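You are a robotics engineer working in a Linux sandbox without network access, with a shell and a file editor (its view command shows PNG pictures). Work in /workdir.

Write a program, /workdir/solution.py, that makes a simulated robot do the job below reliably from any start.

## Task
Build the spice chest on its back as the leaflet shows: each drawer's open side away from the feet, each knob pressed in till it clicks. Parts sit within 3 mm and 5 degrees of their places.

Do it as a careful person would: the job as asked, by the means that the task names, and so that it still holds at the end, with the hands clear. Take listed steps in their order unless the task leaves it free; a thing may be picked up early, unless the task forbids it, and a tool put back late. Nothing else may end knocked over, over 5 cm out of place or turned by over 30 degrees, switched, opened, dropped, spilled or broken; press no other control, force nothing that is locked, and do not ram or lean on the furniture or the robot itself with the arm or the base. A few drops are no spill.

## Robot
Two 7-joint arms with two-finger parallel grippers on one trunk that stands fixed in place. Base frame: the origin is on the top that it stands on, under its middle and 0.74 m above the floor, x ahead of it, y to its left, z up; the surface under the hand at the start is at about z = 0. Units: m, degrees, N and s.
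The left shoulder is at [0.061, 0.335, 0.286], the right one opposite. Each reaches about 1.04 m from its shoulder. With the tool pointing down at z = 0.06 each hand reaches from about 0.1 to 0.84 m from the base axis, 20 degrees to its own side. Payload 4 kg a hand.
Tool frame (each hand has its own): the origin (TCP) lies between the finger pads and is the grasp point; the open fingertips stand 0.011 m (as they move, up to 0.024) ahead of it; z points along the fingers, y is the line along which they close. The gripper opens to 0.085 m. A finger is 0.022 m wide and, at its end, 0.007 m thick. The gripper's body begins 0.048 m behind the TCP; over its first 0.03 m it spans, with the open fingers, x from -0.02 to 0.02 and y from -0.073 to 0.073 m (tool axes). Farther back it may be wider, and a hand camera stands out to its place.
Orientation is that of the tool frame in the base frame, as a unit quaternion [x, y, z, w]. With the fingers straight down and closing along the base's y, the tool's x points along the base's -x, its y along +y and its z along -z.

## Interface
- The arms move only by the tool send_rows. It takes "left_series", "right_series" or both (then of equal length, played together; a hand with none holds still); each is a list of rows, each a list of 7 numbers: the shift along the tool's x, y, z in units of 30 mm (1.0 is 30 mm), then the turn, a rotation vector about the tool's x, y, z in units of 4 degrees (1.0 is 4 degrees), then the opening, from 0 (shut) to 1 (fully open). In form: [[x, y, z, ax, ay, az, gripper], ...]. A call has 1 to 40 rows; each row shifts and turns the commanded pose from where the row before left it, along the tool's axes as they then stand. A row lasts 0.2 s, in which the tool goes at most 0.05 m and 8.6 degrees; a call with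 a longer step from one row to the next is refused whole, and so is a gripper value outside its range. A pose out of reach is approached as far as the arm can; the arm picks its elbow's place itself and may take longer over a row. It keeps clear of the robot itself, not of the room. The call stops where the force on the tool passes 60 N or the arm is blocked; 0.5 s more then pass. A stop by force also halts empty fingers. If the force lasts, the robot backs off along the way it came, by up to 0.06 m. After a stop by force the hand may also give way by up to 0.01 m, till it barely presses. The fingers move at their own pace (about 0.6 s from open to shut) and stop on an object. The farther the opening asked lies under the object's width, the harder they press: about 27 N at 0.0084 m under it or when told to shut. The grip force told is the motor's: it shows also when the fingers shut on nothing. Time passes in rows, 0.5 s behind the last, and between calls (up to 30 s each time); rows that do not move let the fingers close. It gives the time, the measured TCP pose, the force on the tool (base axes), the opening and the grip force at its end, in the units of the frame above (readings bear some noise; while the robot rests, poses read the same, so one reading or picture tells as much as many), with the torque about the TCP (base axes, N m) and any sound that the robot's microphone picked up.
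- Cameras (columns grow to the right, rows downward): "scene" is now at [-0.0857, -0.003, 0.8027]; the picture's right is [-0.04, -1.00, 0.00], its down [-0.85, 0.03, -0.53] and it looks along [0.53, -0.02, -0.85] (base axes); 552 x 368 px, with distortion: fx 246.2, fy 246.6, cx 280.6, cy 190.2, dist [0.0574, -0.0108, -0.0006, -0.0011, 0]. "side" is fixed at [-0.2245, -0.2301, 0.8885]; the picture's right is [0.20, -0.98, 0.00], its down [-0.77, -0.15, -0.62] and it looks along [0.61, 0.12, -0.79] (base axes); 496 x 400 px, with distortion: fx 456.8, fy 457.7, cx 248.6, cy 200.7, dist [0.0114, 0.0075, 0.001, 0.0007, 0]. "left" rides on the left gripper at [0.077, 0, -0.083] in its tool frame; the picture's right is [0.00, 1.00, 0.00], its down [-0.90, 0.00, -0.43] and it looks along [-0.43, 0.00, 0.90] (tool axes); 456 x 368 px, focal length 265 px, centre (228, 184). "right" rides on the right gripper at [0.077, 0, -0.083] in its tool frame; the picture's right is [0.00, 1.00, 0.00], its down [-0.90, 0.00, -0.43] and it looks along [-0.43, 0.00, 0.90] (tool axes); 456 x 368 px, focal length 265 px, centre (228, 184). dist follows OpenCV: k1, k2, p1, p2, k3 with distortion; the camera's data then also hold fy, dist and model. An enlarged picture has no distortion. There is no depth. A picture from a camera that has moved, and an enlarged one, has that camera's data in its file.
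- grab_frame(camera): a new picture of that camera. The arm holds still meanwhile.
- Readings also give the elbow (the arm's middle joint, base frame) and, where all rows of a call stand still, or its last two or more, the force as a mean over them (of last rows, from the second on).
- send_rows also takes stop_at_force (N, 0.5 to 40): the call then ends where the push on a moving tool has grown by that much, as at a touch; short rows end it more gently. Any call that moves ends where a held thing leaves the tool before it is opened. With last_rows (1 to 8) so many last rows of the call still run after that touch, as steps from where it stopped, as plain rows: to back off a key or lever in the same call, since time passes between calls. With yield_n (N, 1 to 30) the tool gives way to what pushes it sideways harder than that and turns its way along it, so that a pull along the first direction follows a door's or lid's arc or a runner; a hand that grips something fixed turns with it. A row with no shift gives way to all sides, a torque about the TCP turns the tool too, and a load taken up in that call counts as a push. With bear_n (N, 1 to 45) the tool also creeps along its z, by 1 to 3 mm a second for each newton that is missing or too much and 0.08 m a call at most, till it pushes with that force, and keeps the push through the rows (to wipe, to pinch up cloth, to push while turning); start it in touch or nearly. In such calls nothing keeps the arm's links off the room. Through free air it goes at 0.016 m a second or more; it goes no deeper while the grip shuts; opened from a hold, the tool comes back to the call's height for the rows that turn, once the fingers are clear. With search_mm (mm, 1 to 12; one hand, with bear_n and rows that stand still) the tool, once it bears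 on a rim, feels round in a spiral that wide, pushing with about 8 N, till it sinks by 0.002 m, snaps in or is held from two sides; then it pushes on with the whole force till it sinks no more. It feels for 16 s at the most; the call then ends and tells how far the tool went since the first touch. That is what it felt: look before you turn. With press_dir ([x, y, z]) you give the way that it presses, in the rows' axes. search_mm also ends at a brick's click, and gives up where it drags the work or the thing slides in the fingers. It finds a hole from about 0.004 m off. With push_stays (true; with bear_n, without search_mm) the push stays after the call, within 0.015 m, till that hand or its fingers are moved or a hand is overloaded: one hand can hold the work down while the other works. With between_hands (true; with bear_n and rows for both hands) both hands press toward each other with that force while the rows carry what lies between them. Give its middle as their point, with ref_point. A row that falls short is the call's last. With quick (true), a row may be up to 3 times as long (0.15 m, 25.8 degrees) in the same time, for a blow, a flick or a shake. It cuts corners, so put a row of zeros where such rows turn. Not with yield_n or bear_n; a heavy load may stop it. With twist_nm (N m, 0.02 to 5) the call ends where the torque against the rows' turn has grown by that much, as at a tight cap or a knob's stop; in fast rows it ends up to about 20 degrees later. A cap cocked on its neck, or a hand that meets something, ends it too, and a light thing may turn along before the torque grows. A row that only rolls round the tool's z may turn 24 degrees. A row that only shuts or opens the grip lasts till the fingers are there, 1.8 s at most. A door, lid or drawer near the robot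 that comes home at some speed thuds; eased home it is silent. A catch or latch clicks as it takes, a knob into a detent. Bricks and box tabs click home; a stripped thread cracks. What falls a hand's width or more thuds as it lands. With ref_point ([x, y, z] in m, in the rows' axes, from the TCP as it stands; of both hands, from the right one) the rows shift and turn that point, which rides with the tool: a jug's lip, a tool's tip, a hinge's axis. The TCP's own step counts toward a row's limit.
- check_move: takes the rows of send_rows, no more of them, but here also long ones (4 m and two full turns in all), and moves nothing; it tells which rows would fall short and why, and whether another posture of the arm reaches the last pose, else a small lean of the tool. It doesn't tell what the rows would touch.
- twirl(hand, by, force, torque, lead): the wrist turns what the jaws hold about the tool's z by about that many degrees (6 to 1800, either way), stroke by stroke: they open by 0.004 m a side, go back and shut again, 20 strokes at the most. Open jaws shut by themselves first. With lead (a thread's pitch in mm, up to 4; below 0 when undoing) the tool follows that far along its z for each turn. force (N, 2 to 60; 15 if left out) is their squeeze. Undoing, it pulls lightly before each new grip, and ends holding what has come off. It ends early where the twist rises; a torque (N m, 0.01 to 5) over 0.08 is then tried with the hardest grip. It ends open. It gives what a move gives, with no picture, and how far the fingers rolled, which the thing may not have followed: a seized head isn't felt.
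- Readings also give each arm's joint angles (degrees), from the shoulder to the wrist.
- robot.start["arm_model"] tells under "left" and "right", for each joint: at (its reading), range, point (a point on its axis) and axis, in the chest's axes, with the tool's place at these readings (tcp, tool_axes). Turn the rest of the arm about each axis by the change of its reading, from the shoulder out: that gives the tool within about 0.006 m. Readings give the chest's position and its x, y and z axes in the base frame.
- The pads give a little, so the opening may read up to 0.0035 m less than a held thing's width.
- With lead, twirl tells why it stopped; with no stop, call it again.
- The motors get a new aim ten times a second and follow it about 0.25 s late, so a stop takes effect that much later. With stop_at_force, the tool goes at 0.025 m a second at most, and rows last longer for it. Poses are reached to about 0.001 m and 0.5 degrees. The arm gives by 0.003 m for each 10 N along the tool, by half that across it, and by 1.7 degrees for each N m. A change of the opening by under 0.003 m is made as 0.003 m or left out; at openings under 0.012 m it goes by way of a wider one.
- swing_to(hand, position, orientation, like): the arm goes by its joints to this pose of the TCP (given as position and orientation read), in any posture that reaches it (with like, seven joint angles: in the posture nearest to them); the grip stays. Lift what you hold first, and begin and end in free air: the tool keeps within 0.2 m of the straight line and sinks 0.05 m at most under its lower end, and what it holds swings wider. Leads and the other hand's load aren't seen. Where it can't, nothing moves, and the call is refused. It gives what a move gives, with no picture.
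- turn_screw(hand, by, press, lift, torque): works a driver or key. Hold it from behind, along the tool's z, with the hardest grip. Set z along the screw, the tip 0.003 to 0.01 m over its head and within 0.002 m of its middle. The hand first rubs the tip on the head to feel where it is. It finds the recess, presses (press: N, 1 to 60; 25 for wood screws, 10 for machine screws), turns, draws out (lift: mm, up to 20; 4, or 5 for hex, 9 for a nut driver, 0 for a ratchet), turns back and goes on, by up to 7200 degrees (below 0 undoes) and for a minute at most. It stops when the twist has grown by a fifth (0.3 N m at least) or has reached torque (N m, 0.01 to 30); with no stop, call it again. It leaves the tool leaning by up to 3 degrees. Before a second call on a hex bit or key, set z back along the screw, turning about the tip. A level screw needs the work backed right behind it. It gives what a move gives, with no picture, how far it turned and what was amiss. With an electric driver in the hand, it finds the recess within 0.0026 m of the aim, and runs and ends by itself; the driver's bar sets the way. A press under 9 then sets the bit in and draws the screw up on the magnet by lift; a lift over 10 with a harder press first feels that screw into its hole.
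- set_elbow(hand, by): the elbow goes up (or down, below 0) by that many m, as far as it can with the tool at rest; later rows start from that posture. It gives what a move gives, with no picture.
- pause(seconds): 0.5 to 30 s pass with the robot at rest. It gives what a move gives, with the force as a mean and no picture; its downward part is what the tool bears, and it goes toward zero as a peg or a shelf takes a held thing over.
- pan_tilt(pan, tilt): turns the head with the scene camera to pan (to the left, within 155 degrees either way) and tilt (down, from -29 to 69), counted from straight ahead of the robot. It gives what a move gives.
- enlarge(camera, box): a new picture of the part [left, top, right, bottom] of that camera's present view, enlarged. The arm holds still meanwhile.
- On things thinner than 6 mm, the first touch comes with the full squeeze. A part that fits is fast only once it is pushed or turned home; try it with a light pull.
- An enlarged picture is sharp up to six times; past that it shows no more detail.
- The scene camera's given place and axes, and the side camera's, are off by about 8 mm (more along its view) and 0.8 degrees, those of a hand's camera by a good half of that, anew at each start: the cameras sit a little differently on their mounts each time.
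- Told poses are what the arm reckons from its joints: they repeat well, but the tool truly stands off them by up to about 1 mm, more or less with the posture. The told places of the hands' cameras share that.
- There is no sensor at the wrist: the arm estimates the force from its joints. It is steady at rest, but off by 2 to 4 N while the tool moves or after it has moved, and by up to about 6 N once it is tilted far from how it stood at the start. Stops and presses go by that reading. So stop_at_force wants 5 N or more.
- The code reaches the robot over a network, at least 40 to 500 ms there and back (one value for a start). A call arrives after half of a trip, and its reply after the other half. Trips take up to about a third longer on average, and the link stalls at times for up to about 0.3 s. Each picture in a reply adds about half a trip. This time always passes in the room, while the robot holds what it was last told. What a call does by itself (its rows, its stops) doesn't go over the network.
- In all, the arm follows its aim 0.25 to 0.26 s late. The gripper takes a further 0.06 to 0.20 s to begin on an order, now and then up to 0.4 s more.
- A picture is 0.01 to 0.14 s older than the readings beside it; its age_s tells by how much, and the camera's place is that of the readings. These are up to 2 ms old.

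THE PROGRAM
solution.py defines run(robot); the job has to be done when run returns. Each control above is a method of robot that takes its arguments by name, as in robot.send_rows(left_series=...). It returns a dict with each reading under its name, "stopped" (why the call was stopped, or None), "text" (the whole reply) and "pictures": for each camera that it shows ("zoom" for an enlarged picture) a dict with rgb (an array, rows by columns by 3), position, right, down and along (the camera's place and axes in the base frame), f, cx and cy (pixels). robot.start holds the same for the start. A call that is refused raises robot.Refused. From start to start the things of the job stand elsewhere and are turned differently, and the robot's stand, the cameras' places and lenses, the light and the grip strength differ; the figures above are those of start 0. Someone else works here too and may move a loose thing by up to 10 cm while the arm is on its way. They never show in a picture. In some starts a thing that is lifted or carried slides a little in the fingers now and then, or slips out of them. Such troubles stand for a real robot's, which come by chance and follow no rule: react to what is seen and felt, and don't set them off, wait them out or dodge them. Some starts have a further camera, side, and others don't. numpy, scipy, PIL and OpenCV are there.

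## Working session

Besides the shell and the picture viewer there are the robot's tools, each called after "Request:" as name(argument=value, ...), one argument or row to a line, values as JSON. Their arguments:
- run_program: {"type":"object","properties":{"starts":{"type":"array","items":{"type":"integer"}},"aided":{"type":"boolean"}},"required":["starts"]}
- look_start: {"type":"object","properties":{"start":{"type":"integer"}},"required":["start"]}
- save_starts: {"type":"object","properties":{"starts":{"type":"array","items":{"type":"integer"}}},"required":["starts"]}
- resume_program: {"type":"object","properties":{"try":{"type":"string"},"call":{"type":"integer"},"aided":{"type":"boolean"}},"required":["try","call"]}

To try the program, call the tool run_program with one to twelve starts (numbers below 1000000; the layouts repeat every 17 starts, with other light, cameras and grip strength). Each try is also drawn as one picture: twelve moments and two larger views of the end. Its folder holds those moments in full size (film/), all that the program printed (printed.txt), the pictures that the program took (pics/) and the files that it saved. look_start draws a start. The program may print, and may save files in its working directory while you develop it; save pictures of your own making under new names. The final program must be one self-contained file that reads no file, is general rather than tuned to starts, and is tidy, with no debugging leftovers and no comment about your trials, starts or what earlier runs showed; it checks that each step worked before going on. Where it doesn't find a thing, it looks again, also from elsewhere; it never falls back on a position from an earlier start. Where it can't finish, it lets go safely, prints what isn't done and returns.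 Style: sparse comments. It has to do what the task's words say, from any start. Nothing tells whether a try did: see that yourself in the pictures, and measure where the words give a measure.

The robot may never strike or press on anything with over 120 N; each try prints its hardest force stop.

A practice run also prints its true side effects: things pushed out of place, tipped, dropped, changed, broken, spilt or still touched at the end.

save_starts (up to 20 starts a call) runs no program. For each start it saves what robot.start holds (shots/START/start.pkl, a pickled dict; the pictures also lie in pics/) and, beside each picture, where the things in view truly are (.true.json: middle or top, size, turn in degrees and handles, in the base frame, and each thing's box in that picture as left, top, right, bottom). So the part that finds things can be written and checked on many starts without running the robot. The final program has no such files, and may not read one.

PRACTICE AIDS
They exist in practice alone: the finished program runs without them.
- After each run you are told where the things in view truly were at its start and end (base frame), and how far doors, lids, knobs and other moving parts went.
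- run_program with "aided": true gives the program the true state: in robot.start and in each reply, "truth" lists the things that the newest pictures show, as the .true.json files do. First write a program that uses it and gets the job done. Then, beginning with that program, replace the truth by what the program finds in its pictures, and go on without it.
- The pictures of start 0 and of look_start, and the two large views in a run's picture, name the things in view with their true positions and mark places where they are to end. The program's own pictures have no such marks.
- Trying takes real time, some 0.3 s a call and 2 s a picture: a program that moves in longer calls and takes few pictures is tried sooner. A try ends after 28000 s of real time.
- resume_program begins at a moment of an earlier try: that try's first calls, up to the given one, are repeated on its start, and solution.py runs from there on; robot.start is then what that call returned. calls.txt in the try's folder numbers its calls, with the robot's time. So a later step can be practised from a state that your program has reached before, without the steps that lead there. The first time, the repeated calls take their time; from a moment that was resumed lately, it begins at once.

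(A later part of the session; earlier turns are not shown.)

Request:
run_program(
  starts=[500024,500025,500026,500027,500028,500029,500030,500031,500032,500033],
)

```text
start 500024: the program ran to its end; ended at 1333 s after 657 calls; force stops 0; side effects: none; picture: runs/050_start500024/film.png
truly, at the start (base frame, m): spice chest carcass middle [0.274, 0.23, 0.047], turned -81.0 degrees; single groove shelf middle [0.399, 0.493, 0.046], turned -88.0 degrees; double groove shelf middle [0.441, 0.495, 0.046], turned -88.0 degrees; wide divider middle [0.355, 0.537, 0.046], turned -88.0 degrees; narrow divider middle [0.359, 0.447, 0.046], turned -88.0 degrees; long drawer box middle [0.17, -0.063, 0.04], turned 67.0 degrees; deep drawer box middle [0.47, 0.196, 0.04], turned -33.0 degrees; deep drawer box middle [0.288, -0.186, 0.04], turned 142.0 degrees; shallow drawer box middle [0.366, -0.01, 0.04], turned -45.0 degrees; shallow drawer box middle [0.473, -0.078, 0.04], turned 26.0 degrees; turned walnut knob middle [0.133, 0.541, 0.008], turned 136.0 degrees; turned walnut knob middle [0.184, 0.597, 0.008], turned -83.0 degrees; turned walnut knob middle [0.205, 0.392, 0.008], turned 132.0 degrees; turned walnut knob middle [0.306, 0.627, 0.008], turned 25.0 degrees; turned walnut knob middle [0.457, 0.368, 0.008], turned -27.0 degrees; turned walnut knob middle [0.126, 0.238, 0.008], turned -109.0 degrees
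truly, at the end (base frame, m): spice chest carcass middle [0.272, 0.23, 0.047], turned -81.0 degrees; single groove shelf middle [0.259, 0.228, 0.046], turned -81.0 degrees; double groove shelf middle [0.31, 0.236, 0.046], turned -81.0 degrees; wide divider middle [0.284, 0.232, 0.046], turned 9.0 degrees; narrow divider middle [0.332, 0.239, 0.046], turned 9.0 degrees; long drawer box middle [0.23, 0.224, 0.046], turned -81.0 degrees; deep drawer box middle [0.278, 0.275, 0.046], turned -81.0 degrees; deep drawer box middle [0.292, 0.189, 0.046], turned -82.0 degrees; shallow drawer box middle [0.326, 0.282, 0.046], turned -81.0 degrees; shallow drawer box middle [0.339, 0.196, 0.046], turned -81.0 degrees; turned walnut knob middle [0.292, 0.189, 0.093], turned -51.0 degrees; turned walnut knob middle [0.326, 0.282, 0.093], turned -21.0 degrees; turned walnut knob middle [0.236, 0.181, 0.093], turned 24.0 degrees; turned walnut knob middle [0.339, 0.196, 0.093], turned -30.0 degrees; turned walnut knob middle [0.278, 0.275, 0.093], turned -36.0 degrees; turned walnut knob middle [0.223, 0.267, 0.093], turned -36.0 degrees
The spice chest is built.

start 500025: the program ran to its end; ended at 2228 s after 877 calls; force stops 0; side effects: none; picture: runs/050_start500025/film.png
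truly, at the start (base frame, m): spice chest carcass middle [0.296, 0.23, 0.047], turned -90.0 degrees; single groove shelf middle [0.321, 0.496, 0.046], turned -92.0 degrees; double groove shelf middle [0.363, 0.494, 0.046], turned -92.0 degrees; wide divider middle [0.281, 0.543, 0.046], turned -92.0 degrees; narrow divider middle [0.277, 0.453, 0.046], turned -92.0 degrees; long drawer box middle [0.135, 0.012, 0.04], turned -72.0 degrees; deep drawer box middle [0.296, 0.003, 0.04], turned -23.0 degrees; deep drawer box middle [0.51, 0.035, 0.04], turned 14.0 degrees; shallow drawer box middle [0.444, 0.18, 0.04], turned -111.0 degrees; shallow drawer box middle [0.522, -0.121, 0.04], turned 31.0 degrees; turned walnut knob middle [0.187, 0.632, 0.008], turned -50.0 degrees; turned walnut knob middle [0.436, 0.445, 0.008], turned 98.0 degrees; turned walnut knob middle [0.176, 0.312, 0.008], turned -45.0 degrees; turned walnut knob middle [0.094, 0.397, 0.008], turned -158.0 degrees; turned walnut knob middle [0.124, 0.511, 0.008], turned 171.0 degrees; turned walnut knob middle [0.121, 0.593, 0.008], turned 121.0 degrees
truly, at the end (base frame, m): spice chest carcass middle [0.296, 0.231, 0.047], turned -90.0 degrees; single groove shelf middle [0.283, 0.231, 0.046], turned -90.0 degrees; double groove shelf middle [0.335, 0.231, 0.046], turned -90.0 degrees; wide divider middle [0.309, 0.231, 0.046], turned 0.0 degrees; narrow divider middle [0.356, 0.231, 0.046], turned 0.0 degrees; long drawer box middle [0.254, 0.231, 0.046], turned -90.0 degrees; deep drawer box middle [0.309, 0.274, 0.046], turned -90.0 degrees; deep drawer box middle [0.309, 0.187, 0.046], turned -90.0 degrees; shallow drawer box middle [0.357, 0.274, 0.046], turned -90.0 degrees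; shallow drawer box middle [0.357, 0.187, 0.046], turned -90.0 degrees; turned walnut knob middle [0.357, 0.274, 0.093], turned -30.0 degrees; turned walnut knob middle [0.254, 0.187, 0.093], turned -15.0 degrees; turned walnut knob middle [0.357, 0.187, 0.093], turned -135.0 degrees; turned walnut knob middle [0.254, 0.274, 0.093], turned -30.0 degrees; turned walnut knob middle [0.309, 0.274, 0.093], turned -30.0 degrees; turned walnut knob middle [0.309, 0.187, 0.093], turned -45.0 degrees
Setback: no hand can take a knob to its place
Setback: no hand can take a knob to its place
Setback: no hand can take a knob to its place
The spice chest is built.

start 500026: the program ran to its end; ended at 1556 s after 697 calls; force stops 0; side effects: none; picture: runs/050_start500026/film.png
truly, at the start (base frame, m): spice chest carcass middle [0.275, 0.141, 0.047], turned 178.0 degrees; single groove shelf middle [0.393, 0.458, 0.046], turned -104.0 degrees; double groove shelf middle [0.434, 0.448, 0.046], turned -104.0 degrees; wide divider middle [0.363, 0.511, 0.046], turned -104.0 degrees; narrow divider middle [0.342, 0.424, 0.046], turned -104.0 degrees; long drawer box middle [0.116, -0.021, 0.04], turned -96.0 degrees; deep drawer box middle [0.367, -0.04, 0.04], turned 152.0 degrees; deep drawer box middle [0.45, -0.191, 0.04], turned 145.0 degrees; shallow drawer box middle [0.244, -0.17, 0.04], turned -93.0 degrees; shallow drawer box middle [0.428, 0.144, 0.04], turned -111.0 degrees; turned walnut knob middle [0.359, 0.625, 0.008], turned 62.0 degrees; turned walnut knob middle [0.1, 0.162, 0.008], turned 140.0 degrees; turned walnut knob middle [0.456, 0.307, 0.008], turned 177.0 degrees; turned walnut knob middle [0.135, 0.55, 0.008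], turned 62.0 degrees; turned walnut knob middle [0.226, 0.597, 0.008], turned 114.0 degrees; turned walnut knob middle [0.129, 0.576, 0.008], turned -99.0 degrees
truly, at the end (base frame, m): spice chest carcass middle [0.265, 0.143, 0.047], turned 180.0 degrees; single groove shelf middle [0.265, 0.156, 0.046], turned 180.0 degrees; double groove shelf middle [0.265, 0.104, 0.046], turned 180.0 degrees; wide divider middle [0.265, 0.13, 0.046], turned -90.0 degrees; narrow divider middle [0.265, 0.082, 0.046], turned -91.0 degrees; long drawer box middle [0.265, 0.186, 0.046], turned 180.0 degrees; deep drawer box middle [0.308, 0.13, 0.046], turned 180.0 degrees; deep drawer box middle [0.222, 0.13, 0.046], turned 180.0 degrees; shallow drawer box middle [0.222, 0.082, 0.046], turned 180.0 degrees; shallow drawer box middle [0.308, 0.082, 0.046], turned 180.0 degrees; turned walnut knob middle [0.308, 0.082, 0.093], turned -60.0 degrees; turned walnut knob middle [0.222, 0.186, 0.093], turned -60.0 degrees; turned walnut knob middle [0.309, 0.186, 0.093], turned -38.0 degrees; turned walnut knob middle [0.308, 0.13, 0.093], turned -1.0 degrees; turned walnut knob middle [0.222, 0.13, 0.093], turned -54.0 degrees; turned walnut knob middle [0.222, 0.082, 0.093], turned -76.0 degrees
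The spice chest is built.

start 500027: the program ran to its end; ended at 4138 s after 1673 calls; force stops 0; side effects: none; picture: runs/050_start500027/film.png
truly, at the start (base frame, m): spice chest carcass middle [0.315, -0.019, 0.047], turned 9.0 degrees; single groove shelf middle [0.27, 0.228, 0.046], turned -87.0 degrees; double groove shelf middle [0.312, 0.23, 0.046], turned -87.0 degrees; wide divider middle [0.226, 0.271, 0.046], turned -87.0 degrees; narrow divider middle [0.23, 0.181, 0.046], turned -87.0 degrees; long drawer box middle [0.101, -0.001, 0.04], turned 86.0 degrees; deep drawer box middle [0.285, -0.277, 0.04], turned 51.0 degrees; deep drawer box middle [0.132, -0.158, 0.04], turned -125.0 degrees; shallow drawer box middle [-0.066, -0.137, 0.04], turned 62.0 degrees; shallow drawer box middle [0.468, -0.301, 0.04], turned 8.0 degrees; turned walnut knob middle [0.422, 0.186, 0.008], turned -84.0 degrees; turned walnut knob middle [0.093, 0.203, 0.008], turned -7.0 degrees; turned walnut knob middle [0.135, 0.339, 0.008], turned 38.0 degrees; turned walnut knob middle [0.385, 0.324, 0.008], turned 71.0 degrees; turned walnut knob middle [0.078, 0.144, 0.008], turned -73.0 degrees; turned walnut knob middle [0.368, 0.194, 0.008], turned -147.0 degrees
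truly, at the end (base frame, m): spice chest carcass middle [0.315, -0.018, 0.047], turned 9.0 degrees; single groove shelf middle [0.318, -0.032, 0.046], turned 9.0 degrees; double groove shelf middle [0.309, 0.02, 0.046], turned 9.0 degrees; wide divider middle [0.314, -0.006, 0.046], turned 99.0 degrees; narrow divider middle [0.305, 0.041, 0.046], turned 99.0 degrees; long drawer box middle [0.322, -0.061, 0.046], turned 9.0 degrees; deep drawer box middle [0.356, 0.001, 0.046], turned 9.0 degrees; deep drawer box middle [0.271, -0.012, 0.046], turned 9.0 degrees; shallow drawer box middle [0.262, 0.035, 0.046], turned 9.0 degrees; shallow drawer box middle [0.348, 0.049, 0.046], turned 9.0 degrees; turned walnut knob middle [0.365, -0.054, 0.093], turned 24.0 degrees; turned walnut knob middle [0.271, -0.012, 0.093], turned 39.0 degrees; turned walnut knob middle [0.103, 0.28, 0.008], turned -8.0 degrees; turned walnut knob middle [0.356, 0.001, 0.093], turned 39.0 degrees; turned walnut knob middle [0.262, 0.035, 0.093], turned -81.0 degrees; turned walnut knob middle [0.279, -0.068, 0.093], turned -83.0 degrees
Setback: the left hand did not get hold of a deep drawer
Setback: the left arm finds no way
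Setback: the left arm finds no way
Setback: the left arm finds no way
Setback: the left arm finds no way
Setback: the left arm finds no way
Setback: a hole is not where it should be
Setback: the left arm finds no way
Setback: the left arm finds no way
Setback: the left arm finds no way
Setback: no hand can take a knob to its place
Setback: no hand can take a knob to its place
Setback: no hand can take a knob to its place
Setback: no hand can take a knob to its place
Setback: no hand can take a knob to its place
Setback: no hand can take a knob to its place
Setback: no hand can take a knob to its place
Setback: no hand can take a knob to its place
Setback: no hand can take a knob to its place
Setback: no hand can take a knob to its place
Setback: no hand can take a knob to its place
Setback: no hand can take a knob to its place
Setback: no hand can take a knob to its place
Setback: no hand can take a knob to its place
Setback: no hand can take a knob to its place
Setback: no hand can take a knob to its place
Setback: no hand can take a knob to its place
Stopped: a knob is not in its place: no hand can take a knob to its place
Not fitted: knob

start 500028: the program ran to its end; ended at 1403 s after 611 calls; force stops 0; side effects: none; picture: runs/050_start500028/film.png
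truly, at the start (base frame, m): spice chest carcass middle [0.314, -0.033, 0.047], turned -96.0 degrees; single groove shelf middle [0.343, 0.199, 0.046], turned -80.0 degrees; double groove shelf middle [0.384, 0.207, 0.046], turned -80.0 degrees; wide divider middle [0.294, 0.237, 0.046], turned -80.0 degrees; narrow divider middle [0.309, 0.148, 0.046], turned -80.0 degrees; long drawer box middle [0.511, -0.359, 0.04], turned 116.0 degrees; deep drawer box middle [0.2, -0.193, 0.04], turned 14.0 degrees; deep drawer box middle [0.365, -0.196, 0.04], turned 11.0 degrees; shallow drawer box middle [0.39, -0.315, 0.04], turned -95.0 degrees; shallow drawer box middle [0.322, -0.405, 0.04], turned 98.0 degrees; turned walnut knob middle [0.133, 0.302, 0.008], turned 130.0 degrees; turned walnut knob middle [0.479, 0.132, 0.008], turned -10.0 degrees; turned walnut knob middle [0.104, 0.015, 0.008], turned 158.0 degrees; turned walnut knob middle [0.446, 0.163, 0.008], turned -177.0 degrees; turned walnut knob middle [0.149, 0.228, 0.008], turned 68.0 degrees; turned walnut knob middle [0.106, 0.192, 0.008], turned -154.0 degrees
truly, at the end (base frame, m): spice chest carcass middle [0.314, -0.033, 0.047], turned -96.0 degrees; single groove shelf middle [0.301, -0.031, 0.046], turned -96.0 degrees; double groove shelf middle [0.352, -0.037, 0.046], turned -96.0 degrees; wide divider middle [0.326, -0.034, 0.046], turned -6.0 degrees; narrow divider middle [0.375, -0.039, 0.046], turned -6.0 degrees; long drawer box middle [0.271, -0.029, 0.046], turned -96.0 degrees; deep drawer box middle [0.323, -0.077, 0.046], turned -96.0 degrees; deep drawer box middle [0.331, 0.009, 0.046], turned -96.0 degrees; shallow drawer box middle [0.379, 0.004, 0.046], turned -96.0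 degrees; shallow drawer box middle [0.37, -0.083, 0.046], turned -96.0 degrees; turned walnut knob middle [0.37, -0.083, 0.093], turned -97.0 degrees; turned walnut knob middle [0.267, -0.072, 0.093], turned -81.0 degrees; turned walnut knob middle [0.275, 0.014, 0.093], turned 75.0 degrees; turned walnut knob middle [0.331, 0.009, 0.093], turned -66.0 degrees; turned walnut knob middle [0.379, 0.004, 0.093], turned -17.0 degrees; turned walnut knob middle [0.323, -0.077, 0.093], turned 23.0 degrees
The spice chest is built.

start 500029: the program ran to its end; ended at 1699 s after 762 calls; force stops 0; side effects: none; picture: runs/050_start500029/film.png
truly, at the start (base frame, m): spice chest carcass middle [0.296, -0.07, 0.047], turned -90.0 degrees; single groove shelf middle [0.329, 0.237, 0.046], turned -85.0 degrees; double groove shelf middle [0.371, 0.24, 0.046], turned -85.0 degrees; wide divider middle [0.283, 0.278, 0.046], turned -85.0 degrees; narrow divider middle [0.291, 0.188, 0.046], turned -85.0 degrees; long drawer box middle [0.058, -0.167, 0.04], turned -138.0 degrees; deep drawer box middle [0.28, -0.252, 0.04], turned -86.0 degrees; deep drawer box middle [0.44, -0.365, 0.04], turned -32.0 degrees; shallow drawer box middle [0.451, 0.017, 0.04], turned 107.0 degrees; shallow drawer box middle [0.465, -0.103, 0.04], turned -92.0 degrees; turned walnut knob middle [0.421, 0.106, 0.008], turned -130.0 degrees; turned walnut knob middle [0.427, 0.242, 0.008], turned -152.0 degrees; turned walnut knob middle [0.227, 0.31, 0.008], turned 53.0 degrees; turned walnut knob middle [0.187, 0.298, 0.008], turned -143.0 degrees; turned walnut knob middle [0.085, -0.018, 0.008], turned -135.0 degrees; turned walnut knob middle [0.158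, 0.003, 0.008], turned 68.0 degrees
truly, at the end (base frame, m): spice chest carcass middle [0.295, -0.07, 0.047], turned -90.0 degrees; single groove shelf middle [0.282, -0.07, 0.046], turned -90.0 degrees; double groove shelf middle [0.334, -0.07, 0.046], turned -90.0 degrees; wide divider middle [0.308, -0.07, 0.046], turned 0.0 degrees; narrow divider middle [0.356, -0.07, 0.046], turned 0.0 degrees; long drawer box middle [0.252, -0.07, 0.046], turned -90.0 degrees; deep drawer box middle [0.309, -0.027, 0.046], turned -90.0 degrees; deep drawer box middle [0.309, -0.114, 0.046], turned -90.0 degrees; shallow drawer box middle [0.356, -0.027, 0.046], turned -90.0 degrees; shallow drawer box middle [0.356, -0.114, 0.046], turned -90.0 degrees; turned walnut knob middle [0.309, -0.027, 0.093], turned 30.0 degrees; turned walnut knob middle [0.309, -0.114, 0.093], turned -89.0 degrees; turned walnut knob middle [0.356, -0.027, 0.093], turned -60.0 degrees; turned walnut knob middle [0.356, -0.114, 0.093], turned -75.0 degrees; turned walnut knob middle [0.252, -0.113, 0.093], turned 30.0 degrees; turned walnut knob middle [0.252, -0.026, 0.093], turned -75.0 degrees
Setback: a shallow drawer slipped out of the right hand
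Setback: a shallow drawer slipped out of the right hand
Setback: a shallow drawer slipped out of the right hand
Setback: a shallow drawer slipped out of the right hand
The spice chest is built.

start 500030: the program ran to its end; ended at 1597 s after 681 calls; force stops 0; side effects: none; picture: runs/050_start500030/film.png
truly, at the start (base frame, m): spice chest carcass middle [0.564, -0.091, 0.047], turned 93.0 degrees; single groove shelf middle [0.258, -0.028, 0.046], turned -1.0 degrees; double groove shelf middle [0.259, 0.014, 0.046], turned -1.0 degrees; wide divider middle [0.212, -0.069, 0.046], turned -1.0 degrees; narrow divider middle [0.302, -0.07, 0.046], turned -1.0 degrees; long drawer box middle [0.754, -0.159, 0.04], turned -94.0 degrees; deep drawer box middle [0.409, 0.097, 0.04], turned 177.0 degrees; deep drawer box middle [0.896, -0.094, 0.04], turned -35.0 degrees; shallow drawer box middle [0.747, 0.004, 0.04], turned 132.0 degrees; shallow drawer box middle [0.889, 0.082, 0.04], turned 102.0 degrees; turned walnut knob middle [0.36, -0.146, 0.008], turned -149.0 degrees; turned walnut knob middle [0.386, -0.26, 0.008], turned -53.0 degrees; turned walnut knob middle [0.373, -0.196, 0.008], turned -30.0 degrees; turned walnut knob middle [0.406, -0.238, 0.008], turned 86.0 degrees; turned walnut knob middle [0.381, 0.046, 0.008], turned 95.0 degrees; turned walnut knob middle [0.607, -0.252, 0.008], turned 121.0 degrees
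truly, at the end (base frame, m): spice chest carcass middle [0.564, -0.09, 0.047], turned 93.0 degrees; single groove shelf middle [0.577, -0.089, 0.046], turned 93.0 degrees; double groove shelf middle [0.526, -0.091, 0.046], turned 93.0 degrees; wide divider middle [0.551, -0.09, 0.046], turned -177.0 degrees; narrow divider middle [0.504, -0.093, 0.046], turned 3.0 degrees; long drawer box middle [0.608, -0.087, 0.046], turned 93.0 degrees; deep drawer box middle [0.554, -0.134, 0.046], turned 93.0 degrees; deep drawer box middle [0.55, -0.047, 0.046], turned 93.0 degrees; shallow drawer box middle [0.505, -0.136, 0.046], turned 93.0 degrees; shallow drawer box middle [0.502, -0.049, 0.046], turned 93.0 degrees; turned walnut knob middle [0.549, -0.047, 0.093], turned 78.0 degrees; turned walnut knob middle [0.502, -0.049, 0.093], turned 18.0 degrees; turned walnut knob middle [0.505, -0.136, 0.093], turned -162.0 degrees; turned walnut knob middle [0.554, -0.134, 0.093], turned 35.0 degrees; turned walnut knob middle [0.606, -0.044, 0.093], turned 48.0 degrees; turned walnut knob middle [0.61, -0.131, 0.093], turned 78.0 degrees
The spice chest is built.

start 500031: the program ran to its end; ended at 1744 s after 699 calls; force stops 0; side effects: none; picture: runs/050_start500031/film.png
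truly, at the start (base frame, m): spice chest carcass middle [0.293, 0.261, 0.047], turned -4.0 degrees; single groove shelf middle [0.348, 0.53, 0.046], turned -94.0 degrees; double groove shelf middle [0.39, 0.526, 0.046], turned -94.0 degrees; wide divider middle [0.31, 0.578, 0.046], turned -94.0 degrees; narrow divider middle [0.303, 0.488, 0.046], turned -94.0 degrees; long drawer box middle [0.214, -0.136, 0.04], turned 146.0 degrees; deep drawer box middle [0.103, 0.144, 0.04], turned -35.0 degrees; deep drawer box middle [0.24, 0.082, 0.04], turned 174.0 degrees; shallow drawer box middle [0.353, 0.013, 0.04], turned 10.0 degrees; shallow drawer box middle [0.575, -0.085, 0.04], turned 164.0 degrees; turned walnut knob middle [0.131, 0.454, 0.008], turned -70.0 degrees; turned walnut knob middle [0.426, 0.332, 0.008], turned 138.0 degrees; turned walnut knob middle [0.086, 0.211, 0.008], turned -175.0 degrees; turned walnut knob middle [0.458, 0.519, 0.008], turned 22.0 degrees; turned walnut knob middle [0.19, 0.576, 0.008], turned 141.0 degrees; turned walnut knob middle [0.133, 0.281, 0.008], turned 92.0 degrees
truly, at the end (base frame, m): spice chest carcass middle [0.293, 0.261, 0.047], turned -4.0 degrees; single groove shelf middle [0.292, 0.248, 0.046], turned -4.0 degrees; double groove shelf middle [0.295, 0.3, 0.046], turned -4.0 degrees; wide divider middle [0.294, 0.274, 0.046], turned -93.0 degrees; narrow divider middle [0.296, 0.322, 0.046], turned 86.0 degrees; long drawer box middle [0.29, 0.218, 0.046], turned -4.0 degrees; deep drawer box middle [0.337, 0.272, 0.046], turned -4.0 degrees; deep drawer box middle [0.25, 0.277, 0.046], turned -4.0 degrees; shallow drawer box middle [0.253, 0.324, 0.046], turned -4.0 degrees; shallow drawer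 box middle [0.339, 0.319, 0.046], turned -4.0 degrees; turned walnut knob middle [0.253, 0.324, 0.093], turned -19.0 degrees; turned walnut knob middle [0.334, 0.215, 0.093], turned -34.0 degrees; turned walnut knob middle [0.25, 0.277, 0.093], turned -34.0 degrees; turned walnut knob middle [0.337, 0.272, 0.093], turned -48.0 degrees; turned walnut knob middle [0.339, 0.319, 0.093], turned -25.0 degrees; turned walnut knob middle [0.247, 0.221, 0.093], turned -4.0 degrees
Setback: a long drawer is not where it was
The spice chest is built.

start 500032: the program ran to its end; ended at 1573 s after 657 calls; force stops 0; side effects: none; picture: runs/050_start500032/film.png
truly, at the start (base frame, m): spice chest carcass middle [0.474, -0.12, 0.047], turned -90.0 degrees; single groove shelf middle [0.241, -0.026, 0.046], turned 3.0 degrees; double groove shelf middle [0.239, 0.016, 0.046], turned 3.0 degrees; wide divider middle [0.199, -0.07, 0.046], turned 3.0 degrees; narrow divider middle [0.289, -0.065, 0.046], turned 3.0 degrees; long drawer box middle [0.667, -0.269, 0.04], turned -107.0 degrees; deep drawer box middle [0.793, -0.153, 0.04], turned -63.0 degrees; deep drawer box middle [0.685, -0.101, 0.04], turned -31.0 degrees; shallow drawer box middle [0.72, 0.037, 0.04], turned 83.0 degrees; shallow drawer box middle [0.866, 0.053, 0.04], turned -104.0 degrees; turned walnut knob middle [0.281, -0.205, 0.008], turned -164.0 degrees; turned walnut knob middle [0.407, 0.079, 0.008], turned -161.0 degrees; turned walnut knob middle [0.558, 0.091, 0.008], turned -32.0 degrees; turned walnut knob middle [0.158, -0.16, 0.008], turned 26.0 degrees; turned walnut knob middle [0.204, -0.24, 0.008], turned -81.0 degrees; turned walnut knob middle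 [0.182, 0.08, 0.008], turned -1.0 degrees
truly, at the end (base frame, m): spice chest carcass middle [0.475, -0.12, 0.047], turned -90.0 degrees; single groove shelf middle [0.461, -0.12, 0.046], turned -90.0 degrees; double groove shelf middle [0.513, -0.12, 0.046], turned 90.0 degrees; wide divider middle [0.487, -0.12, 0.046], turned 180.0 degrees; narrow divider middle [0.535, -0.12, 0.046], turned 180.0 degrees; long drawer box middle [0.431, -0.119, 0.046], turned -90.0 degrees; deep drawer box middle [0.487, -0.163, 0.046], turned -90.0 degrees; deep drawer box middle [0.488, -0.076, 0.046], turned -90.0 degrees; shallow drawer box middle [0.535, -0.077, 0.046], turned -90.0 degrees; shallow drawer box middle [0.535, -0.163, 0.046], turned -91.0 degrees; turned walnut knob middle [0.431, -0.163, 0.093], turned 44.0 degrees; turned walnut knob middle [0.432, -0.076, 0.093], turned -137.0 degrees; turned walnut knob middle [0.488, -0.076, 0.093], turned -121.0 degrees; turned walnut knob middle [0.535, -0.163, 0.093], turned 134.0 degrees; turned walnut knob middle [0.487, -0.163, 0.093], turned 30.0 degrees; turned walnut knob middle [0.535, -0.077, 0.093], turned 37.0 degrees
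The spice chest is built.

start 500033: the program ran to its end; ended at 1508 s after 667 calls; force stops 0; side effects: none; picture: runs/050_start500033/film.png
truly, at the start (base frame, m): spice chest carcass middle [0.152, 0.15, 0.047], turned -87.0 degrees; single groove shelf middle [0.318, 0.431, 0.046], turned -87.0 degrees; double groove shelf middle [0.36, 0.433, 0.046], turned -87.0 degrees; wide divider middle [0.274, 0.474, 0.046], turned -87.0 degrees; narrow divider middle [0.278, 0.384, 0.046], turned -87.0 degrees; long drawer box middle [0.216, -0.071, 0.04], turned -173.0 degrees; deep drawer box middle [0.368, 0.182, 0.04], turned -29.0 degrees; deep drawer box middle [0.488, -0.248, 0.04], turned -90.0 degrees; shallow drawer box middle [0.377, -0.092, 0.04], turned 151.0 degrees; shallow drawer box middle [0.397, 0.02, 0.04], turned 91.0 degrees; turned walnut knob middle [0.143, 0.368, 0.008], turned 178.0 degrees; turned walnut knob middle [0.427, 0.386, 0.008], turned -106.0 degrees; turned walnut knob middle [0.14, 0.319, 0.008], turned 134.0 degrees; turned walnut knob middle [0.44, 0.263, 0.008], turned 93.0 degrees; turned walnut knob middle [0.406, 0.341, 0.008], turned 149.0 degrees; shelf rack middle [0.318, 0.431, 0.01], turned -87.0 degrees
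truly, at the end (base frame, m): spice chest carcass middle [0.152, 0.15, 0.047], turned -87.0 degrees; single groove shelf middle [0.139, 0.149, 0.046], turned -87.0 degrees; double groove shelf middle [0.191, 0.152, 0.046], turned -87.0 degrees; wide divider middle [0.165, 0.15, 0.046], turned -177.0 degrees; narrow divider middle [0.213, 0.153, 0.046], turned -177.0 degrees; long drawer box middle [0.109, 0.147, 0.046], turned -87.0 degrees; deep drawer box middle [0.163, 0.193, 0.046], turned -87.0 degrees; deep drawer box middle [0.167, 0.106, 0.046], turned -87.0 degrees; shallow drawer box middle [0.215, 0.109, 0.046], turned -87.0 degrees; shallow drawer box middle [0.211, 0.196, 0.046], turned -87.0 degrees; turned walnut knob middle [0.111, 0.104, 0.093], turned -87.0 degrees; turned walnut knob middle [0.215, 0.109, 0.093], turned -72.0 degrees; turned walnut knob middle [0.107, 0.19, 0.093], turned -87.0 degrees; turned walnut knob middle [0.167, 0.106, 0.093], turned -73.0 degrees; turned walnut knob middle [0.163, 0.193, 0.093], turned -72.0 degrees; turned walnut knob middle [0.211, 0.196, 0.093], turned 18.0 degrees
The spice chest is built.
```

```bash
cd /workdir; ls runs/050_start500027 | head; wc -l runs/050_start500027/calls.txt; cmp solution.py final_050.py; sed -n 1,159p src/c_arm.py
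```

```text
calls.txt
film
film.png
pics
printed.txt
solution.py
1673 runs/050_start500027/calls.txt

# ---------------------------------------------------------------- the arms

FULL_OPENING = 0.085
HOVER = 0.06
CAMERA = rigid(np.array([[0, 1, 0], [-0.9018, 0, -0.4322], [-0.4322, 0, 0.9018]]).T, (0.077, 0, -0.083))
MAST = np.array([(-0.012 - 0.09 * z, 0, z, 0.057) for z in np.arange(0.03, 0.9, 0.05)])
BODY_SPHERES = [(0, -0.015, -0.07, 0.024), (0, 0.015, -0.07, 0.024), (0, 0, -0.115, 0.043), (0, 0, -0.16, 0.042),
                (0, 0, -0.2, 0.042), (0, 0, -0.25, 0.046), (0, 0, -0.305, 0.052), (-0.042, 0, -0.1, 0.024),
                (0.082, 0, -0.098, 0.022), (0.055, 0, -0.112, 0.012), (0.06, -0.028, -0.152, 0.026),
                (0.06, 0.028, -0.152, 0.026)]


def fingertip(opening):
    """How far the fingertips stand ahead of the TCP."""
    return np.sqrt(0.0571 ** 2 - (opening / 2 - 0.0055) ** 2) - 0.0328


def hand_spheres(opening):
    """Rows of x, y, z, radius and the wanted room, in the tool frame."""
    tip, y = fingertip(opening), opening / 2
    finger = [(x, y + 0.0035, tip - back, 0.0035, 0.002) for x in (-0.008, 0.008) for back in (0.003, 0.013, 0.025)]
    finger += [(0, y + 0.0035, tip - 0.003, 0.0035, 0.002), (0, y + 0.0065, tip - 0.014, 0.007, 0.002),
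               (0, y + 0.0065, tip - 0.028, 0.008, 0.002), (0, y + 0.008, tip - 0.049, 0.016, 0.003),
               (0, y + 0.02, tip - 0.057, 0.014, 0.003), (0, y / 2 + 0.036, -0.056, 0.016, 0.004),
               (0, 0.056, -0.076, 0.017, 0.004)]
    finger = np.array(finger)
    return np.vstack([finger, finger * (1, -1, 1, 1, 1), np.c_[BODY_SPHERES, np.full(len(BODY_SPHERES), 0.008)]])


def finger_boxes(opening):
    tip, y = fingertip(opening), opening / 2
    parts = [((-0.0115, y, tip - 0.038), (0.0115, y + 0.014, tip + 0.001)),
             ((-0.02, y - 0.002, -0.055), (0.02, y + 0.032, tip - 0.037)),
             ((-0.02, min(y, 0.02), -0.062), (0.02, 0.075, tip - 0.055)), ((-0.02, 0, -0.08), (0.022, 0.04, -0.046))]
    return [Box.between(np.multiply(a, (1, s, 1)), np.multiply(b, (1, s, 1))) for a, b in parts for s in (-1, 1)]


class Arm:
    """One arm's kinematics, for many postures at a time, and its present state."""

    def __init__(self, name, start):
        self.name, self.side = name, 1 if name == 'left' else -1
        model = start['arm_model'][name]
        chest = rigid(np.array(start['chest axes']).T, start['chest position'])
        self.zero = np.radians(model['at'])
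        self.limits = np.radians(np.array(model['range']) + (6, -6))
        self.limits[[3, 5, 6]] = np.radians([(14, 142), (14, 114), (-163, 163)])
        self.pivots = apply(chest, model['point'])
        self.axes = unit(np.array(model['axis']) @ chest[:3, :3].T)
        self.rest = chest @ rigid(Rotation.from_matrix(np.array(model['tool_axes']).T).as_matrix(), model['tcp'])
        self.twists = np.zeros((7, 4, 4))
        for X, axis, pivot in zip(self.twists, self.axes, self.pivots):
            X[:3, :3], X[:3, 3] = np.cross(np.eye(3), axis), np.cross(pivot, axis)
        self.base = self.pivots[0] * (1, 1, 0)
        self.column = np.array([(*self.base[:2], z, 0.051) for z in np.arange(0.02, 0.33, 0.03)])
        self.guard = np.array([(*self.base[:2], z, 0.0625) for z in np.arange(0.046, 0.33, 0.02)])
        self.read(start)
        self.aim, self.origin, self.grip = self.T, self.q, FULL_OPENING
        self.held, self.hold = None, None
        self.caution = 1.0
        self.parking = self.solve([shift(0.12, 0.67 * self.side, 0.37) @ facing(-100 * self.side)])[0][0]

    def read(self, reply):
        self.T = rigid(Rotation.from_quat(reply[self.name + '_orientation']).as_matrix(), reply[self.name + '_position'])
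        self.q = np.radians(reply[self.name + '_joint angles'])
        self.opening = reply[self.name + '_opening']
        self.force = np.array(reply[self.name + '_force'])  #dev

    def forward(self, Q):
        G = np.tile(np.eye(4), (len(Q), 1, 1))
        pivots, axes = [], []
        for X, axis, pivot, angle in zip(self.twists, self.axes, self.pivots, (Q - self.zero).T[:, :, None, None]):
            pivots.append(G[:, :3, :3] @ pivot + G[:, :3, 3])
            axes.append(G[:, :3, :3] @ axis)
            G = G @ (np.eye(4) + np.sin(angle) * X + (1 - np.cos(angle)) * (X @ X))
        return G @ self.rest, np.stack(pivots, 1), np.stack(axes, 1)

    def solve(self, targets, swivel=0.0, seed=None):
        """Elbow-up postures for the targets with joint 3 at swivel (or near seed), and which are usable."""
        targets = np.array(targets)
        wrist = targets[:, :3, 3] - 0.31 * targets[:, :3, 2] - self.base
        Q = np.tile([0, 0.4, 0, 1.6, 0, 1.2, 0] if seed is None else seed, (len(targets), 1))
        if seed is None:
            Q[:, 2] = swivel
            Q[:, 0] = np.arctan2(wrist[:, 1], wrist[:, 0]) * self.axes[0, 2] + 0.6 * Q[:, 2]
            T, _, axes = self.forward(Q)
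            x, want = T[:, :3, 0], targets[:, :3, 0]
            Q[:, 6] = np.arctan2((np.cross(x, want) * axes[:, 6]).sum(1), (x * want).sum(1))
        for _ in range(22):
            T, pivots, axes = self.forward(Q)
            turn = Rotation.from_matrix(targets[:, :3, :3] @ T[:, :3, :3].transpose(0, 2, 1)).as_rotvec()
            error = np.c_[targets[:, :3, 3] - T[:, :3, 3], 0.3 * turn]
            if abs(error).max() < 1e-4:
                break
            J = np.concatenate([np.cross(axes, T[:, None, :3, 3] - pivots), 0.3 * axes], 2)
            J[:, 2] *= seed is not None
            step = (J @ np.linalg.solve(J.transpose(0, 2, 1) @ J + 1e-4 * np.eye(6), error[..., None]))[..., 0]
            Q += step / np.maximum(abs(step).max(1, keepdims=True) / 0.4, 1)
        reached = abs(error).max(1) < 5e-4
        if seed is not None:
            return Q, reached
        Q = (Q + np.pi) % (2 * np.pi) - np.pi
        return Q, reached & ((Q > self.limits[:, 0]) & (Q < self.limits[:, 1])).all(1)

    def allows(self, Q, *ends):
        """For each posture, whether the shoulder, elbow and wrist are bent within their range or that of the ends."""
        low, high = np.min([self.limits[:, 0], *ends], axis=0), np.max([self.limits[:, 1], *ends], axis=0)
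        return ((Q > low - 0.01) & (Q < high + 0.01))[:, 1::2].all(1)

    def links(self, pivots):
        """Spheres along the upper arm and the forearm."""
        share = np.linspace(0.15, 1, 7)[:, None]
        spans = [pivots[:, a, None] * (1 - share) + pivots[:, b, None] * share for a, b in ((1, 3), (3, 5))]
        return np.concatenate(spans, 1), np.r_[np.full(7, 0.058), np.linspace(0.052, 0.044, 7)]

    def spheres(self, q, with_hand=True):
        T, pivots, _ = self.forward(q[None])
        centres, radii = self.links(pivots)
        parts = [self.column, np.c_[centres[0], radii + 0.008]]
        if with_hand:
            hand = hand_spheres(self.opening)
            parts.append(np.c_[apply(T[0], hand[:, :3]), hand[:, 3] + (0.002 if self.held else 0.008)])
        return np.vstack(parts)

    def load(self):
        """Points on what the hand holds, in the tool frame."""
        return np.zeros((0, 3)) if self.held is None else apply(self.hold, self.held.shape.skin())

    def lowest(self, Q):
        """How low the hand and its load get in these postures."""
        spheres = np.vstack([hand_spheres(self.opening)[:, :4], np.pad(self.load(), ((0, 0), (0, 1)))])
        rows = self.forward(Q)[0][:, 2]
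        return (rows[:, :3] @ spheres[:, :3].T + rows[:, 3:] - spheres[:, 3]).min()

    def room(self, Q, opening, boxes, others, load=None, margin=0.0):
        """For each posture, the least distance to anything beyond the room wanted; below 0 is too close."""
        T, pivots, _ = self.forward(Q)
        hand = hand_spheres(opening)
        fingers = len(hand) - len(BODY_SPHERES)
        if load is not None:
            hand = np.vstack([hand, np.c_[load, np.tile((0, 0.012), (len(load), 1))]])
        links, radii = self.links(pivots)
        on_hand = np.einsum('nij,mj->nmi', T[:, :3, :3], hand[:, :3]) + T[:, None, :3, 3]
        X = np.concatenate([on_hand, links], 1)
        size = np.r_[hand[:, 3] + hand[:, 4] * self.caution, radii + 0.02]
        least = (X[..., 2] - size)[:, fingers:].min(1)
        low, high = X.min((0, 1)) - 0.12, X.max((0, 1)) + 0.12
        for box in boxes:
            corners = box.corners()
            if (corners.min(0) < high).all() and (corners.max(0) > low).all():
                least = np.minimum(least, (box.distance(X) - size - margin * (np.arange(len(size)) < len(hand))).min(1))
        for spheres, count in ((np.vstack([others, MAST]), len(size)), (np.vstack([self.column[0], self.guard]), len(hand))):
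            squares = (X[:, :count] ** 2).sum(2)[..., None] + (spheres[:, :3] ** 2).sum(1)
            d = np.sqrt(np.maximum(squares - 2 * X[:, :count] @ spheres[:, :3].T, 0))
            least = np.minimum(least, (d - spheres[:, 3] - size[:count, None]).min((1, 2)))
        d = norm(on_hand[:, :, None] - links[:, None, :5], axis=3) - radii[:5] - size[:len(hand), None]
        return np.minimum(least, d.min((1, 2)))
```

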